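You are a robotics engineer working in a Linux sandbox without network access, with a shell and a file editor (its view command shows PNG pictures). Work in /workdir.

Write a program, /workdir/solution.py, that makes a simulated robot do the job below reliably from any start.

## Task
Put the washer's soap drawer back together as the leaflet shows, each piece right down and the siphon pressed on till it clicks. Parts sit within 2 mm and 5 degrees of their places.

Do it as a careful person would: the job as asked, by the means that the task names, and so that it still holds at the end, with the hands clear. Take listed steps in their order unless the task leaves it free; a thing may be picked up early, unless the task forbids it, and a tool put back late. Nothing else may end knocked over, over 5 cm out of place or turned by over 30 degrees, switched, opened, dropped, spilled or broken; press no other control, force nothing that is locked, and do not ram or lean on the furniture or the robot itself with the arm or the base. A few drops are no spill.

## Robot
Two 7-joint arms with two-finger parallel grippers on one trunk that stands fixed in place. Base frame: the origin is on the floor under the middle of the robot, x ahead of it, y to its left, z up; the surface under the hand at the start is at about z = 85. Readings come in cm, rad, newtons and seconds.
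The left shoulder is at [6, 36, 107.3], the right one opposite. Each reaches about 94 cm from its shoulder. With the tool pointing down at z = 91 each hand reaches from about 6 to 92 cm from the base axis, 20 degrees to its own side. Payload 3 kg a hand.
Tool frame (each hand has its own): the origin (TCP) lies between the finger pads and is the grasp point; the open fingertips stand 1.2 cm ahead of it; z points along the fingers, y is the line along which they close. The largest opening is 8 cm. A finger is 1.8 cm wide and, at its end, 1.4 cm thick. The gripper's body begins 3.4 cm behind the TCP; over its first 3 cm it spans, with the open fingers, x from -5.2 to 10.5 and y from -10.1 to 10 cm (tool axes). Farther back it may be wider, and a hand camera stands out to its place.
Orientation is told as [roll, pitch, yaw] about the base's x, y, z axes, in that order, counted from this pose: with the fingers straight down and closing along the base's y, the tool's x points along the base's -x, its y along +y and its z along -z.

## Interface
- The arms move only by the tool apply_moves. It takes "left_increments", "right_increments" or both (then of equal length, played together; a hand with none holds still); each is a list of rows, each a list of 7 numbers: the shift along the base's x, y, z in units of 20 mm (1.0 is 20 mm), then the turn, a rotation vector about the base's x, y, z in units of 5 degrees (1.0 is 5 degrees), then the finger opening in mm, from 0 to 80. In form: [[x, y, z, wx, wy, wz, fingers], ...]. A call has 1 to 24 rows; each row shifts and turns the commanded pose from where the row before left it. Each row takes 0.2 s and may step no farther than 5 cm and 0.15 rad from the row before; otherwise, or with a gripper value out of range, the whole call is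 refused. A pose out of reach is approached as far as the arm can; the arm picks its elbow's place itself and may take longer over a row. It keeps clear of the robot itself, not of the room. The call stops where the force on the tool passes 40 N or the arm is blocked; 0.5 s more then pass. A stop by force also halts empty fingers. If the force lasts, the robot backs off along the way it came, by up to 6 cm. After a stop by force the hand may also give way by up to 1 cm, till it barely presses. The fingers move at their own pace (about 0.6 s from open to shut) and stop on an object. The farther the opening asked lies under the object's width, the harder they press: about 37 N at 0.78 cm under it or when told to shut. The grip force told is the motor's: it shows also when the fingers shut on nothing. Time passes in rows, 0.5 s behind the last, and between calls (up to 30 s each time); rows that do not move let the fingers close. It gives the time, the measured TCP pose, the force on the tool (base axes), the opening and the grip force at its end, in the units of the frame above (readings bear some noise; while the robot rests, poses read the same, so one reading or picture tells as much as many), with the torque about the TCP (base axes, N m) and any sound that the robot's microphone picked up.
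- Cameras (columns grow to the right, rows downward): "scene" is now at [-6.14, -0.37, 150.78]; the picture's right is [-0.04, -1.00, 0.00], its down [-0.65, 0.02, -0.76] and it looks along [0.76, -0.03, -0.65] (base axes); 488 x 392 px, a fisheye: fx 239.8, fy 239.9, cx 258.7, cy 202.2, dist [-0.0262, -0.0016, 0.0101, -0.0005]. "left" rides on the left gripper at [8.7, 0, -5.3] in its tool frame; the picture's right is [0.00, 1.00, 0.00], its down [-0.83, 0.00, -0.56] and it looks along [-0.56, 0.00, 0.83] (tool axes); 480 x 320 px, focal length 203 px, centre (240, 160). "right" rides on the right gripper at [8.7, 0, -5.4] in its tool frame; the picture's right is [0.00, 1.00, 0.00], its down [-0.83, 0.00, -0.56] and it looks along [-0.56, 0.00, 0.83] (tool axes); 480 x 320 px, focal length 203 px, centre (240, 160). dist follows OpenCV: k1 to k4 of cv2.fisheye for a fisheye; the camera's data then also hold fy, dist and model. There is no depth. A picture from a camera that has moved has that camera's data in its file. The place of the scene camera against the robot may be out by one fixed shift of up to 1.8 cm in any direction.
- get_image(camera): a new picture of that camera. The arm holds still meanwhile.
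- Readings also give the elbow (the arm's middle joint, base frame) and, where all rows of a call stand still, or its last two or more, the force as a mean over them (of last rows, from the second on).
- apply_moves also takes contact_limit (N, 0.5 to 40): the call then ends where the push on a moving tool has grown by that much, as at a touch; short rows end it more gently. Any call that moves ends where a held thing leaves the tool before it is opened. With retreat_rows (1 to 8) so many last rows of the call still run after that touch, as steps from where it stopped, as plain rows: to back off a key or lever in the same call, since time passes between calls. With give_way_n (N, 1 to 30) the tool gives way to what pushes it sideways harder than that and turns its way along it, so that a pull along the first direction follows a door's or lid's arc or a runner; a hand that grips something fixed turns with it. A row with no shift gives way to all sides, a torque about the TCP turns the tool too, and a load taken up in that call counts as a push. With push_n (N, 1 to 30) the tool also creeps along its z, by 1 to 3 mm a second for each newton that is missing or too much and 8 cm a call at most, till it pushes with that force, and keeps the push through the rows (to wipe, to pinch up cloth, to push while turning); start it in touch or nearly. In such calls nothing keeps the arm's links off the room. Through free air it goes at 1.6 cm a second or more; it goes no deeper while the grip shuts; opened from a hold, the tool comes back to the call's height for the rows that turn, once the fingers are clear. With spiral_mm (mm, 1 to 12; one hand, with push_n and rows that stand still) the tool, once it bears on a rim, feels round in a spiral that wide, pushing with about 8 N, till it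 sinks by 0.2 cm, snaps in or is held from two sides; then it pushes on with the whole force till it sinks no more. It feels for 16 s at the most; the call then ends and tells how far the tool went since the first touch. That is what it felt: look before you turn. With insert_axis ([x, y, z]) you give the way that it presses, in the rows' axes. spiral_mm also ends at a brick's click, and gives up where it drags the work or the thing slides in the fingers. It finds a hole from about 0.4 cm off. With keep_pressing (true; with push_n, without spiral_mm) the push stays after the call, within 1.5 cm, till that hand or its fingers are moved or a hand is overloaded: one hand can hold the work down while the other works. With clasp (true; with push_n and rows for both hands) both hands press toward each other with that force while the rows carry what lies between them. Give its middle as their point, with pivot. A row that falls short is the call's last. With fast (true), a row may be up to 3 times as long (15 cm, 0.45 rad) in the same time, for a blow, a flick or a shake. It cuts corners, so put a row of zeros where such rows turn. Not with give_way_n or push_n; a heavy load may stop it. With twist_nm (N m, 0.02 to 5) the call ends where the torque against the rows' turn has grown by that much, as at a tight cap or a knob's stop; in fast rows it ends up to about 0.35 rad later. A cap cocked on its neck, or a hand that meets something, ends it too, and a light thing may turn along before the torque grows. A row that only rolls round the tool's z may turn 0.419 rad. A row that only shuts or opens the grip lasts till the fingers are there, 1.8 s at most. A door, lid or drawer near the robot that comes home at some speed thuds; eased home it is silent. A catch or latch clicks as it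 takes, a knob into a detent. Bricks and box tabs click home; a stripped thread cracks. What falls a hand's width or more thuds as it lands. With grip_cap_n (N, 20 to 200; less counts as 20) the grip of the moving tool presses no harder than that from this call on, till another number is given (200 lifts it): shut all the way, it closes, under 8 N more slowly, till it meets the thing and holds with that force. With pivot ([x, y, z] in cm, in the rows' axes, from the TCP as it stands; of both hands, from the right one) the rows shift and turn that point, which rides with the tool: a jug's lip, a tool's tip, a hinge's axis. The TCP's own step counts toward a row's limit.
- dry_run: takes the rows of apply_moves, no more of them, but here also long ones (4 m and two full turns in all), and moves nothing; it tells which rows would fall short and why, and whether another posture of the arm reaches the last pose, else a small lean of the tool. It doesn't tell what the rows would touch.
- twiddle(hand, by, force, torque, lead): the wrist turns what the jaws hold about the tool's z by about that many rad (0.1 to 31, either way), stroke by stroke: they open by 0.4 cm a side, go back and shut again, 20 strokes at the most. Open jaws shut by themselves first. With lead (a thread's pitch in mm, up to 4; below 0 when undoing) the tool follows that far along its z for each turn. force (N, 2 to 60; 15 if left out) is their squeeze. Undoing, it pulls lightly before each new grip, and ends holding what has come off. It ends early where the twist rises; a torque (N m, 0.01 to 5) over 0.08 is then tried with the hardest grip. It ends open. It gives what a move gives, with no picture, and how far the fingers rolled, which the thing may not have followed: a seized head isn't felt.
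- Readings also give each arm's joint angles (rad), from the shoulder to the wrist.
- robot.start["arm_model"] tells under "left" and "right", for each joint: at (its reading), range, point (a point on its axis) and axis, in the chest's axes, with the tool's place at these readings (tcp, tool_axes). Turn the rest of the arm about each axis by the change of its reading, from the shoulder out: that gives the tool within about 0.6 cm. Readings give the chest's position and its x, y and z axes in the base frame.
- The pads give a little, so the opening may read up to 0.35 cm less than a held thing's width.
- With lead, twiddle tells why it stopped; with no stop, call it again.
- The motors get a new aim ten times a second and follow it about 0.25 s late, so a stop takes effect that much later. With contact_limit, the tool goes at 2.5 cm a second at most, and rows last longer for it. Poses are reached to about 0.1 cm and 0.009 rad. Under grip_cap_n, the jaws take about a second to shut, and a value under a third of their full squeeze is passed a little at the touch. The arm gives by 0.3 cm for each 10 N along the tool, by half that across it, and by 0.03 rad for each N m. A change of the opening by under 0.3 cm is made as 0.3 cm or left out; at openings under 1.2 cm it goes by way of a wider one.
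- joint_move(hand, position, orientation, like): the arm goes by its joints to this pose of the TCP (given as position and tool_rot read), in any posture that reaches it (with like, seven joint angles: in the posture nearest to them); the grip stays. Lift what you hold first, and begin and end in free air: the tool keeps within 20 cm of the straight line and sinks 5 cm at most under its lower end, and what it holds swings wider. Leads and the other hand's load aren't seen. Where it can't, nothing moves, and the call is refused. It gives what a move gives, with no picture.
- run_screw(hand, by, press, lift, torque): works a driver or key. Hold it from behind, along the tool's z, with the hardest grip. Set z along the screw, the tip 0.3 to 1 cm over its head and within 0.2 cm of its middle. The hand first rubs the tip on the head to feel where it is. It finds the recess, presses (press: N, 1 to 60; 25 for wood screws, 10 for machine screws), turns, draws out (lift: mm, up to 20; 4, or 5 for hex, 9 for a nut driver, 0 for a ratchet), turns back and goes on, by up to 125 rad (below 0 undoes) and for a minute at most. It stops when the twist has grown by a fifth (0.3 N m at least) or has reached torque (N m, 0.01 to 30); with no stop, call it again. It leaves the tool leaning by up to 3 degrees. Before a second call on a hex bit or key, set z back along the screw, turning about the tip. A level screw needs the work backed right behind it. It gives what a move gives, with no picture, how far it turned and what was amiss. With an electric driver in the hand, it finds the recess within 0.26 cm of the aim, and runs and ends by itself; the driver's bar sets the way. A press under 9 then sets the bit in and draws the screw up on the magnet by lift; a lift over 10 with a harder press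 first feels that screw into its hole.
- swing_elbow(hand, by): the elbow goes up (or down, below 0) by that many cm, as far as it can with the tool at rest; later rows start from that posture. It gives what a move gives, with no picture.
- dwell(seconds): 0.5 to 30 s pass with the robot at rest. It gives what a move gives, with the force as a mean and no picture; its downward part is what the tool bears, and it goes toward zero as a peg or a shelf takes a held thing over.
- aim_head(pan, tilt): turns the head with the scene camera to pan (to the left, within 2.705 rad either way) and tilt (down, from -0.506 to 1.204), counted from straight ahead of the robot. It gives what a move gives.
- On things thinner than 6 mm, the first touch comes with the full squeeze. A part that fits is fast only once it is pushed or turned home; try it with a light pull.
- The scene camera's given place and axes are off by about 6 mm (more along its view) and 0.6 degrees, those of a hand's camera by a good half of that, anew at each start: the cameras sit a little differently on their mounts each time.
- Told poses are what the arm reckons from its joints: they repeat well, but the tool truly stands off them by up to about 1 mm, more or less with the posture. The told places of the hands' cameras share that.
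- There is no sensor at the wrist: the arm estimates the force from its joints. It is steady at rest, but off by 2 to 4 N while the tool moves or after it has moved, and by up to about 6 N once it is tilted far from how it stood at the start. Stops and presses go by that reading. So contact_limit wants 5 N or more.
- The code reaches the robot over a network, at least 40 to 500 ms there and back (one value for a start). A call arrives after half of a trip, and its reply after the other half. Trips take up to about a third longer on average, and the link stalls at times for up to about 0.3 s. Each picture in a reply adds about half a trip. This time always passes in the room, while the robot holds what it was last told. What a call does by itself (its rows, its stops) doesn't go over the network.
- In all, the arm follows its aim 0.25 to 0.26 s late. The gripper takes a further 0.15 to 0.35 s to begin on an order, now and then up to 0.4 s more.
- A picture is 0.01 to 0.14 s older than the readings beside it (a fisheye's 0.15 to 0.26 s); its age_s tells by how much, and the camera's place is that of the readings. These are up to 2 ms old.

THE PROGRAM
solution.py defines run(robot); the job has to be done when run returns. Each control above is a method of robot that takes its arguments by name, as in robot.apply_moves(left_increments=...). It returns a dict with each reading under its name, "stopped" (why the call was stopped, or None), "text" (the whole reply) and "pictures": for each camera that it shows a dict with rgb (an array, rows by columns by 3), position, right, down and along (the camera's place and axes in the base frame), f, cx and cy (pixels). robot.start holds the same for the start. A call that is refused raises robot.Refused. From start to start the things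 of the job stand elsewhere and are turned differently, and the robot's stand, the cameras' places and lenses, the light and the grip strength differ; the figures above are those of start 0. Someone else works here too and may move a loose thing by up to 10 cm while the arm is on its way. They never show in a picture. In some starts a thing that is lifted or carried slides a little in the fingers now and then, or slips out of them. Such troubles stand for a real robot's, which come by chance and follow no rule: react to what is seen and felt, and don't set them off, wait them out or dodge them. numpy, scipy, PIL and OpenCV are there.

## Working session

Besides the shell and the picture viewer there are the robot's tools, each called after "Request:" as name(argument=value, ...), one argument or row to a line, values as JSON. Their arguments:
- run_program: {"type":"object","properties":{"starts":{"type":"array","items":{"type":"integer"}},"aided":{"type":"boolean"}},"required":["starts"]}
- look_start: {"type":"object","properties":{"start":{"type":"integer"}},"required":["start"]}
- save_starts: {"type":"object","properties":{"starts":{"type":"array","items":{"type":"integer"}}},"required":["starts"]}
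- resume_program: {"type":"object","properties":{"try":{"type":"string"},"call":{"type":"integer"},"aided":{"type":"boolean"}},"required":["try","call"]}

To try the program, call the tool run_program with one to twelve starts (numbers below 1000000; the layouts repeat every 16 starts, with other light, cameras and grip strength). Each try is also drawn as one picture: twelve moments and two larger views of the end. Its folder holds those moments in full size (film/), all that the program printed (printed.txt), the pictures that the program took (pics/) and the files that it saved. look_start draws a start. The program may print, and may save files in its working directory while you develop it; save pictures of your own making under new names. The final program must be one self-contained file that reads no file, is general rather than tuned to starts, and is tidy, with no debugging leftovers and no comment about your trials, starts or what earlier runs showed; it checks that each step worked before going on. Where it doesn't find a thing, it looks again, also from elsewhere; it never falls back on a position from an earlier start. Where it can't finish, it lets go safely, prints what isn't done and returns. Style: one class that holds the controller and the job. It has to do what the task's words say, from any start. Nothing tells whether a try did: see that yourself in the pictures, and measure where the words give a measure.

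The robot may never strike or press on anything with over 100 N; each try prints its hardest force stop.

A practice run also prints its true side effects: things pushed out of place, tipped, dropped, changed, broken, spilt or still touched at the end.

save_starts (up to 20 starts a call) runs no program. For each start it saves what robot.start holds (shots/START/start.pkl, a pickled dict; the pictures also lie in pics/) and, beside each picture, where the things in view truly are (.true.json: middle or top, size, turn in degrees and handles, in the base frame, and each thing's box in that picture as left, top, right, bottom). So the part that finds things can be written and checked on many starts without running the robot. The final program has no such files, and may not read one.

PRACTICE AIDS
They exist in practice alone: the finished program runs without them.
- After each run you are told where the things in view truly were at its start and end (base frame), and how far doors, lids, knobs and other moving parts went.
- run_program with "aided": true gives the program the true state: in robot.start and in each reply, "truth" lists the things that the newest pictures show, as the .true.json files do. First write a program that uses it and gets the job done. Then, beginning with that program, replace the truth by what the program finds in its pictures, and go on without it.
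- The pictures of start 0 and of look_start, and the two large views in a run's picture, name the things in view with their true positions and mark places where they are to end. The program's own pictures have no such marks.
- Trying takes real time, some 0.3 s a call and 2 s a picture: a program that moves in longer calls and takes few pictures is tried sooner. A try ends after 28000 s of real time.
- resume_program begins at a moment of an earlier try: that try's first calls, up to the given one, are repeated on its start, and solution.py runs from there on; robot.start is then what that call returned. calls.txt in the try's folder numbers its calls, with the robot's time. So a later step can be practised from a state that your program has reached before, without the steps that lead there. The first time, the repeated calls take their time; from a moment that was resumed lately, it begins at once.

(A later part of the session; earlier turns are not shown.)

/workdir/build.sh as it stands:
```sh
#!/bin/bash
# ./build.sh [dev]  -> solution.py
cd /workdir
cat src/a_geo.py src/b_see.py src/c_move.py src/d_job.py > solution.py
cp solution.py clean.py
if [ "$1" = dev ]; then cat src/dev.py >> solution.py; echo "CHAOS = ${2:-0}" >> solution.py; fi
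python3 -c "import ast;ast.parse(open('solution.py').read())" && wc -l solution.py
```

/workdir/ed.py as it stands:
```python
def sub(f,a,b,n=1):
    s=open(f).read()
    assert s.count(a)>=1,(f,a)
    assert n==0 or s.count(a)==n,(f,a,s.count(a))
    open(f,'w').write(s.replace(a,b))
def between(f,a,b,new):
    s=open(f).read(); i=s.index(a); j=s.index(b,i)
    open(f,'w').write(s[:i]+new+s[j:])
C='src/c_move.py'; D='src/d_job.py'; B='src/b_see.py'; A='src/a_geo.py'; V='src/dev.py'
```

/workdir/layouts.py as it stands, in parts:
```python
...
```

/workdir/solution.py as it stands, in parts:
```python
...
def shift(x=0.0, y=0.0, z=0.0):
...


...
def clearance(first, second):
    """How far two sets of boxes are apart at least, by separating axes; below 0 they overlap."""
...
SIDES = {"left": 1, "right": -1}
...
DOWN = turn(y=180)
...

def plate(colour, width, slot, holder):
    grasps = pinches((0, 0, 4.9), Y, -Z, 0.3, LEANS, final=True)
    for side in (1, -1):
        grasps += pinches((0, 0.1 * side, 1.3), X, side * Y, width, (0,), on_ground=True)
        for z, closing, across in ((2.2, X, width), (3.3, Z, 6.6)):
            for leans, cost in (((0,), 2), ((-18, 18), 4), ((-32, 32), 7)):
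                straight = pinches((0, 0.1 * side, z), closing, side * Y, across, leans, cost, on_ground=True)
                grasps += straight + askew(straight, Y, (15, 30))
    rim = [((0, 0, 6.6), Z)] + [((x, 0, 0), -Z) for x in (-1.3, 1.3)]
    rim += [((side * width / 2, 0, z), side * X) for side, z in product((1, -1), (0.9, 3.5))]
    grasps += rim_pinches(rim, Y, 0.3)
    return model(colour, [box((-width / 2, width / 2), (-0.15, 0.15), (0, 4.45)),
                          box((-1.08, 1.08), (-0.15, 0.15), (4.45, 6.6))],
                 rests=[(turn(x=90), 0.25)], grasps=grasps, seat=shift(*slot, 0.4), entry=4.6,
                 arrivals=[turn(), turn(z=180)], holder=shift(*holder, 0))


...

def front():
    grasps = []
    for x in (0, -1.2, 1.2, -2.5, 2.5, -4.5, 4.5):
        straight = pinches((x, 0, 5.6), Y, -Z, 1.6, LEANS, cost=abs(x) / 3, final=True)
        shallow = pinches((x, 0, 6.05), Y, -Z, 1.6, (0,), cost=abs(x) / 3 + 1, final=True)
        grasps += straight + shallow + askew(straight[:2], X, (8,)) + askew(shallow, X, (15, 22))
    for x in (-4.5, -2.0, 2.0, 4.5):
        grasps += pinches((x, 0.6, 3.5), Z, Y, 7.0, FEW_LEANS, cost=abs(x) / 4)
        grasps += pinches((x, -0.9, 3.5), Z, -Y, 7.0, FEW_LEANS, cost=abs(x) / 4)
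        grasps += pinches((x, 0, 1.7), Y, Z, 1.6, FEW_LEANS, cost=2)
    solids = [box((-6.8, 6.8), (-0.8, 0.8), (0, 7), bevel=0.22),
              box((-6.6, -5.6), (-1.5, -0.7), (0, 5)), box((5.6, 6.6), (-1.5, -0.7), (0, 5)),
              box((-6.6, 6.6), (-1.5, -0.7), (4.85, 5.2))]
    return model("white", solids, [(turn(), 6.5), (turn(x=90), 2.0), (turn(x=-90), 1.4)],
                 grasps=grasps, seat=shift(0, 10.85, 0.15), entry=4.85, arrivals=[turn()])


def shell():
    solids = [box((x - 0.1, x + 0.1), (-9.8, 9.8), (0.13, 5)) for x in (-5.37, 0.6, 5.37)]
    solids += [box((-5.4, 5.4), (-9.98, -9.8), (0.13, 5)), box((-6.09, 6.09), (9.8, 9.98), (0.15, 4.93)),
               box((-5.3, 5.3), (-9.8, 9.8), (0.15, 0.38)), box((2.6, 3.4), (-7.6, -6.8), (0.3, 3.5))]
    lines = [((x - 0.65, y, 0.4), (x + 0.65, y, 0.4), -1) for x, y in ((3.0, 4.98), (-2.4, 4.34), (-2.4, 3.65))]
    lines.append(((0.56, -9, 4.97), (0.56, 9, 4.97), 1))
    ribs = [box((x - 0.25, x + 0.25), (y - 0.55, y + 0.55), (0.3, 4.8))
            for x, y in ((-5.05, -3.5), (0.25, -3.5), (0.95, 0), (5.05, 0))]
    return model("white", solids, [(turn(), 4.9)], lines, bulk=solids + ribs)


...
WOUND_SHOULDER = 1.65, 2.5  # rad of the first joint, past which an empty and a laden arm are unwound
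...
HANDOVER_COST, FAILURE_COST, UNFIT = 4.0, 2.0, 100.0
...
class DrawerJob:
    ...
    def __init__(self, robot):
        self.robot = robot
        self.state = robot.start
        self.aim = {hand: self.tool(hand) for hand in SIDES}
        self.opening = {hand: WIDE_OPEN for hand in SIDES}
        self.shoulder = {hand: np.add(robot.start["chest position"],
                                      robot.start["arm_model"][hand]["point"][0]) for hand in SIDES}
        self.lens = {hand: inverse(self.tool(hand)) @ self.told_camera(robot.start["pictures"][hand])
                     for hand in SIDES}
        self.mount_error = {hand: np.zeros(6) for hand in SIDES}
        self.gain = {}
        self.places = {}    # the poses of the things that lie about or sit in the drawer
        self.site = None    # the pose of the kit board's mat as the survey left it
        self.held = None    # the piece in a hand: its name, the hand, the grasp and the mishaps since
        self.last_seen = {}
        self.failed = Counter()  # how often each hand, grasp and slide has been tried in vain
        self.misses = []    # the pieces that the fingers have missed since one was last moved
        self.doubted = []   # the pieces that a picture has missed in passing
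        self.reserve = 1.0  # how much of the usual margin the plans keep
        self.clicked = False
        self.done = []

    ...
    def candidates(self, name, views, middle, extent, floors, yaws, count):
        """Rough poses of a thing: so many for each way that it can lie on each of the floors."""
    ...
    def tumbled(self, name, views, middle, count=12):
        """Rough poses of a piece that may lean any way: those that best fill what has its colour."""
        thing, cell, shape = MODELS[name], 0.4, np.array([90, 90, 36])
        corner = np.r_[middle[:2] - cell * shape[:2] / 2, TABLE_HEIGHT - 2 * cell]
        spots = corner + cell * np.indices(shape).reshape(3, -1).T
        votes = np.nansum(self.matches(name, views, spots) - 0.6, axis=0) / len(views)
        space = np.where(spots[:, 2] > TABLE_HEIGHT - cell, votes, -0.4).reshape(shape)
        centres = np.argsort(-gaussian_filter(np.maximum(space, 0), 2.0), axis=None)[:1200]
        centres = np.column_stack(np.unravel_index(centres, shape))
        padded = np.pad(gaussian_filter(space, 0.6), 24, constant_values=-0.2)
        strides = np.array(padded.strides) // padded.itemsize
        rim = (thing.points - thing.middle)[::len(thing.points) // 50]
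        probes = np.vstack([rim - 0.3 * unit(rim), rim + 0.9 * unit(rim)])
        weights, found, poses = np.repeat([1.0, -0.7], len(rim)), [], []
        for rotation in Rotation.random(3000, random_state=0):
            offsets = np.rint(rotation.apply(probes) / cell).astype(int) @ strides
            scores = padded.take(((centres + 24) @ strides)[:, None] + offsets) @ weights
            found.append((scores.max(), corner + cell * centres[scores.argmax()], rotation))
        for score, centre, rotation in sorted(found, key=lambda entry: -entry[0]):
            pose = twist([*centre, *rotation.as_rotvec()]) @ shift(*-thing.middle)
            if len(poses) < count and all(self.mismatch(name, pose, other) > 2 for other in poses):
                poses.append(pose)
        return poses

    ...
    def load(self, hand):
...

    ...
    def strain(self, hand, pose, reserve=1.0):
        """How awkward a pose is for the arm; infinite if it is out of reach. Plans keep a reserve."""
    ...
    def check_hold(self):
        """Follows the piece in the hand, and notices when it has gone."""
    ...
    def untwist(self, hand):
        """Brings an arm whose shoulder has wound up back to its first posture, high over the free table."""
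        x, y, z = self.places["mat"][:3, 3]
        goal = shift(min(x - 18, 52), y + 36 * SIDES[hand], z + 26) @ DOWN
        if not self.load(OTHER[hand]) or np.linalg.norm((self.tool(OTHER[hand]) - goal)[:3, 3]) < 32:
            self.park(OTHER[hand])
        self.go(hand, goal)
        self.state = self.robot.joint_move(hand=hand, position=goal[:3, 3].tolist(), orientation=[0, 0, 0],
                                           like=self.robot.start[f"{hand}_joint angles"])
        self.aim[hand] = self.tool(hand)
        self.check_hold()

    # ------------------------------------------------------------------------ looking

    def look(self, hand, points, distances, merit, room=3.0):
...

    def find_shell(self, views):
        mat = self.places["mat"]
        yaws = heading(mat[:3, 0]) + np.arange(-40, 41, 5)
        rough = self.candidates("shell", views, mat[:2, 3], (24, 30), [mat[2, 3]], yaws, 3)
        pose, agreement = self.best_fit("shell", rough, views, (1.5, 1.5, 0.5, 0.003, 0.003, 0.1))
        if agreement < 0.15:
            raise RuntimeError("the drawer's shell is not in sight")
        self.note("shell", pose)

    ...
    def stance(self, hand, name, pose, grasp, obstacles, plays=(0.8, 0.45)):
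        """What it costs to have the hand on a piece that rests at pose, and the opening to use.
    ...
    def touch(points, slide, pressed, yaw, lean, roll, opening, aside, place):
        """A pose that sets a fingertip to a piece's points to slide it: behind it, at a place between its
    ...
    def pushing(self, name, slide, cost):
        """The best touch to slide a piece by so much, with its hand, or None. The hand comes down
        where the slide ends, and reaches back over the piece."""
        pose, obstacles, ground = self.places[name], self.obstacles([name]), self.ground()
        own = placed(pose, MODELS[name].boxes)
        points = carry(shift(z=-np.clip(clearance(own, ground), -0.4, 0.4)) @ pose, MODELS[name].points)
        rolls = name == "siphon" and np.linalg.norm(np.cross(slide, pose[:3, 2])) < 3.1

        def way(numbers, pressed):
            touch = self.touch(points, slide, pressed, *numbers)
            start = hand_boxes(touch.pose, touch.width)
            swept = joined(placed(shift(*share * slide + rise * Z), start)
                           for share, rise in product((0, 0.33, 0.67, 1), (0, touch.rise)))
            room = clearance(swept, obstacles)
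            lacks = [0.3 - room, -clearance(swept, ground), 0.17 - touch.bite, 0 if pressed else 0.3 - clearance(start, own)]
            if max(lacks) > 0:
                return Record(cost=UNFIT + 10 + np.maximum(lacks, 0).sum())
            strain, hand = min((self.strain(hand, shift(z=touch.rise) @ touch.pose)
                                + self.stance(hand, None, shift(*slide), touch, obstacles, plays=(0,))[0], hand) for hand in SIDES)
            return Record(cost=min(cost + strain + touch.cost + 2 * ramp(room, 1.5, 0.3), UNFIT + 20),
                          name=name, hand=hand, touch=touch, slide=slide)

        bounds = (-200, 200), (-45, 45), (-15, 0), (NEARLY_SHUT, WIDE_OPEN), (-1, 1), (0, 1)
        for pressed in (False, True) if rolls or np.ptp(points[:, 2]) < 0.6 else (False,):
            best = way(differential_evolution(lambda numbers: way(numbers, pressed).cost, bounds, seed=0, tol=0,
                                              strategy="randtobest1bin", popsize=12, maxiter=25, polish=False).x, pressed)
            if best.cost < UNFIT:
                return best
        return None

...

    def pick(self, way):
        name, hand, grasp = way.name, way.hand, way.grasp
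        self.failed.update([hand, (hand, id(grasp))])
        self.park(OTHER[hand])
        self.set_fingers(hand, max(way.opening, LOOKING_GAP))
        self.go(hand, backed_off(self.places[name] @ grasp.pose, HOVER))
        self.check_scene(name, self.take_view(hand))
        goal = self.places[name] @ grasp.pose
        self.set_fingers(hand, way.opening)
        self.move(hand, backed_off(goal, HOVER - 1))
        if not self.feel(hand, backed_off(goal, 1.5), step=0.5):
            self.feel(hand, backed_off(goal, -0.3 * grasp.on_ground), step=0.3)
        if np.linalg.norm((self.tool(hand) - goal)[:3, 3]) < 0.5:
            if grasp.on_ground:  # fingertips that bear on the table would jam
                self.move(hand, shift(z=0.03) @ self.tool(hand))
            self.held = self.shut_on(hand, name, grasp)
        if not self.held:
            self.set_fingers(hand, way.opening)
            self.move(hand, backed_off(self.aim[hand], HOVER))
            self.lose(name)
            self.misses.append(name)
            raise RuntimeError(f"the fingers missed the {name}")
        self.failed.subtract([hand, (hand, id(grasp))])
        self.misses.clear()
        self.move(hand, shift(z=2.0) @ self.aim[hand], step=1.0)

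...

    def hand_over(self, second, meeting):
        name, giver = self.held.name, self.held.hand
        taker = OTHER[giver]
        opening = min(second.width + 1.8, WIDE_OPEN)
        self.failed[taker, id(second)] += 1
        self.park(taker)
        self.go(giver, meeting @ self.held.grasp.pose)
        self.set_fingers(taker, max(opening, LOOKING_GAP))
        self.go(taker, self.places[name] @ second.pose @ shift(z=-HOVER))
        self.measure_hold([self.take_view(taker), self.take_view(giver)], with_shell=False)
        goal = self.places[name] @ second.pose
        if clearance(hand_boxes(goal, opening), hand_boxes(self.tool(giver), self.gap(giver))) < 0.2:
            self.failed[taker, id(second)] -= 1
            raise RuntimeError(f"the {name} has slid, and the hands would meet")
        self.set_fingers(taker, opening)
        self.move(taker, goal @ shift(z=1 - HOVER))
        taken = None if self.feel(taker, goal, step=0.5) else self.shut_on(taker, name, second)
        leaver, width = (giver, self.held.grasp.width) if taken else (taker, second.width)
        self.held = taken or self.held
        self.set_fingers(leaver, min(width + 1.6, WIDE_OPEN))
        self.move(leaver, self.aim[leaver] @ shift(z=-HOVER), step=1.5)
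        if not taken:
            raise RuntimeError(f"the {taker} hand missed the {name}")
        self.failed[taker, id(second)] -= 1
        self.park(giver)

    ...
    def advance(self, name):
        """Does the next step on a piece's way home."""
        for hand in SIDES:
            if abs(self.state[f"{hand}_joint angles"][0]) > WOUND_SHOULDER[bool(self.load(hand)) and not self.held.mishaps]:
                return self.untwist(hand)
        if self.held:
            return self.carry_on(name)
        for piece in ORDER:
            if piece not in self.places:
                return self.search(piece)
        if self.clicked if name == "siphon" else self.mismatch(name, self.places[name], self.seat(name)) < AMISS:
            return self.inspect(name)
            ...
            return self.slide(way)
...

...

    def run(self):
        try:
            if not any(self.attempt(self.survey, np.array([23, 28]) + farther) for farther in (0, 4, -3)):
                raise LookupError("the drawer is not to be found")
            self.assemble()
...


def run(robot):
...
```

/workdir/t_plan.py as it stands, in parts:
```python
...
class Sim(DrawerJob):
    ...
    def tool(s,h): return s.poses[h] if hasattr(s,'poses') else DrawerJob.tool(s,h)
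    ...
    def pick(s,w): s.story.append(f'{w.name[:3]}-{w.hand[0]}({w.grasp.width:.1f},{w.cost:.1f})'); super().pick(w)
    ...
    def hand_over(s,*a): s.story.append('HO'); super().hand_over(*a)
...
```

```bash
cd /workdir && cp -r src src_v019 && cat > p.py <<'E'
from ed import *
sub(D,"""            lacks = [0.3 - room, -clearance(swept, ground), 0.17 - touch.bite, 0 if pressed else 0.3 - clearance(start, own)]
""","""            lacks = [0.3 - room, -clearance(swept, ground), 0.17 - touch.bite,
                     0 if pressed else 0.3 - clearance(start, own)]
""")
sub(D,"""            strain, hand = min((self.strain(hand, shift(z=touch.rise) @ touch.pose)
                                + self.stance(hand, None, shift(*slide), touch, obstacles, plays=(0,))[0], hand) for hand in SIDES)
""","""            strain, hand = min((self.stance(hand, None, shift(*slide), touch, obstacles, plays=(0,))[0]
                                + self.strain(hand, shift(z=touch.rise) @ touch.pose), hand) for hand in SIDES)
""")
sub(D,"""            best = way(differential_evolution(lambda numbers: way(numbers, pressed).cost, bounds, seed=0, tol=0,
                                              strategy="randtobest1bin", popsize=12, maxiter=25, polish=False).x, pressed)
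            if best.cost < UNFIT:
                return best
""","""            found = differential_evolution(lambda numbers: way(numbers, pressed).cost, bounds, seed=0, tol=0,
                                           strategy="randtobest1bin", popsize=12, maxiter=25, polish=False)
            if found.fun < UNFIT:
                return way(found.x, pressed)
""")
sub(D,"""            if abs(self.state[f"{hand}_joint angles"][0]) > WOUND_SHOULDER[bool(self.load(hand)) and not self.held.mishaps]:
                return self.untwist(hand)
""","""            limit = WOUND_SHOULDER[bool(self.load(hand)) and not self.held.mishaps]
            if abs(self.state[f"{hand}_joint angles"][0]) > limit and self.failed[hand, "untwist"] < 2:
                return self.untwist(hand)
""")
sub(C,"""        goal = shift(min(x - 18, 52), y + 36 * SIDES[hand], z + 26) @ DOWN
""","""        goal = shift(min(x - 18, 52), y + 36 * SIDES[hand], z + 26) @ DOWN
        self.failed[hand, "untwist"] += 1
""")
sub(C,"""        self.aim[hand] = self.tool(hand)
        self.check_hold()

    # ----""","""        self.aim[hand] = self.tool(hand)
        self.failed[hand, "untwist"] = 0
        self.check_hold()

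    # ----""")
sub(D,"""        rough = self.candidates("shell", views, mat[:2, 3], (24, 30), [mat[2, 3]], yaws, 3)
""","""        rough = self.candidates("shell", views, mat[:2, 3], (24, 30), [mat[2, 3]], yaws, 3) if views else []
""")
sub(D,"""    def find_shell(self, views):
""","""    def find_shell(self, views):
        \"\"\"Finds the drawer's shell anywhere on or by the kit board.\"\"\"
""")
sub(D,"""    def pick(self, way):
""","""    def pick(self, way):
        \"\"\"Takes a piece up, after a last look from over it.\"\"\"
""")
sub(D,"""    def hand_over(self, second, meeting):
""","""    def hand_over(self, second, meeting):
        \"\"\"Passes the held piece to the other hand, which takes it with the second grasp.\"\"\"
""")
sub(D,"""    def run(self):
""","""    def run(self):
        \"\"\"Does the job, and in any case ends with empty hands, clear of the work.\"\"\"
""")
sub(B,"""        for score, centre, rotation in sorted(found""","""        for _, centre, rotation in sorted(found""")
sub(B,"""how often each hand, grasp and slide has been tried in vain""","""how often each hand, grasp or other move has been tried in vain""")
sub(A,"""def plate(colour, width, slot, holder):
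""","""def plate(colour, width, slot, holder):
    \"\"\"The gate or the divider: a flat piece with a tab, which goes into its slot either way round.\"\"\"
""")
sub(A,"""def front():
""","""def front():
    \"\"\"It slides down on the shell's flange, by the rails on its back.\"\"\"
""")
sub(A,"""def shell():
""","""def shell():
    \"\"\"The drawer's body, with the siphon's post and the ribs of the two slots.\"\"\"
""")
E
PYTHONPATH=. python3 p.py && ./build.sh && awk 'length>120 {print FILENAME": "FNR": "length}' solution.py; grep -n "^class" -B4 solution.py | head; timeout 500 python3 t_plan.py - 1,10,13 | cut -c1-150
```

```text
1689 solution.py
414-MISHAPS_PER_HOLD = MISSES_PER_PLACE = 3
415-STEPS_PER_PIECE = 48
416-
417-
418:class DrawerJob:
1 [80.5  6. ]  7s sip-r(1.8,1.4) HO cov-r(0.8,0.6) ASIDE cov-l(0.8,1.9) fro-l(1.6,0.1) |  OK
10 [65.5  6. ]  10s fro-l(1.6,0.0) ASIDE sip-r(1.8,0.1) HO cov-r(0.8,0.0) fro-l(1.6,0.4) |  OK
13 [65.5 -4. ]  48s SLIDE-sip-r([-0.  -5.5],side,5) sip-r(1.8,5.4) HO cov-r(0.8,1.3) fro-l(1.9,3.1) |  OK
```

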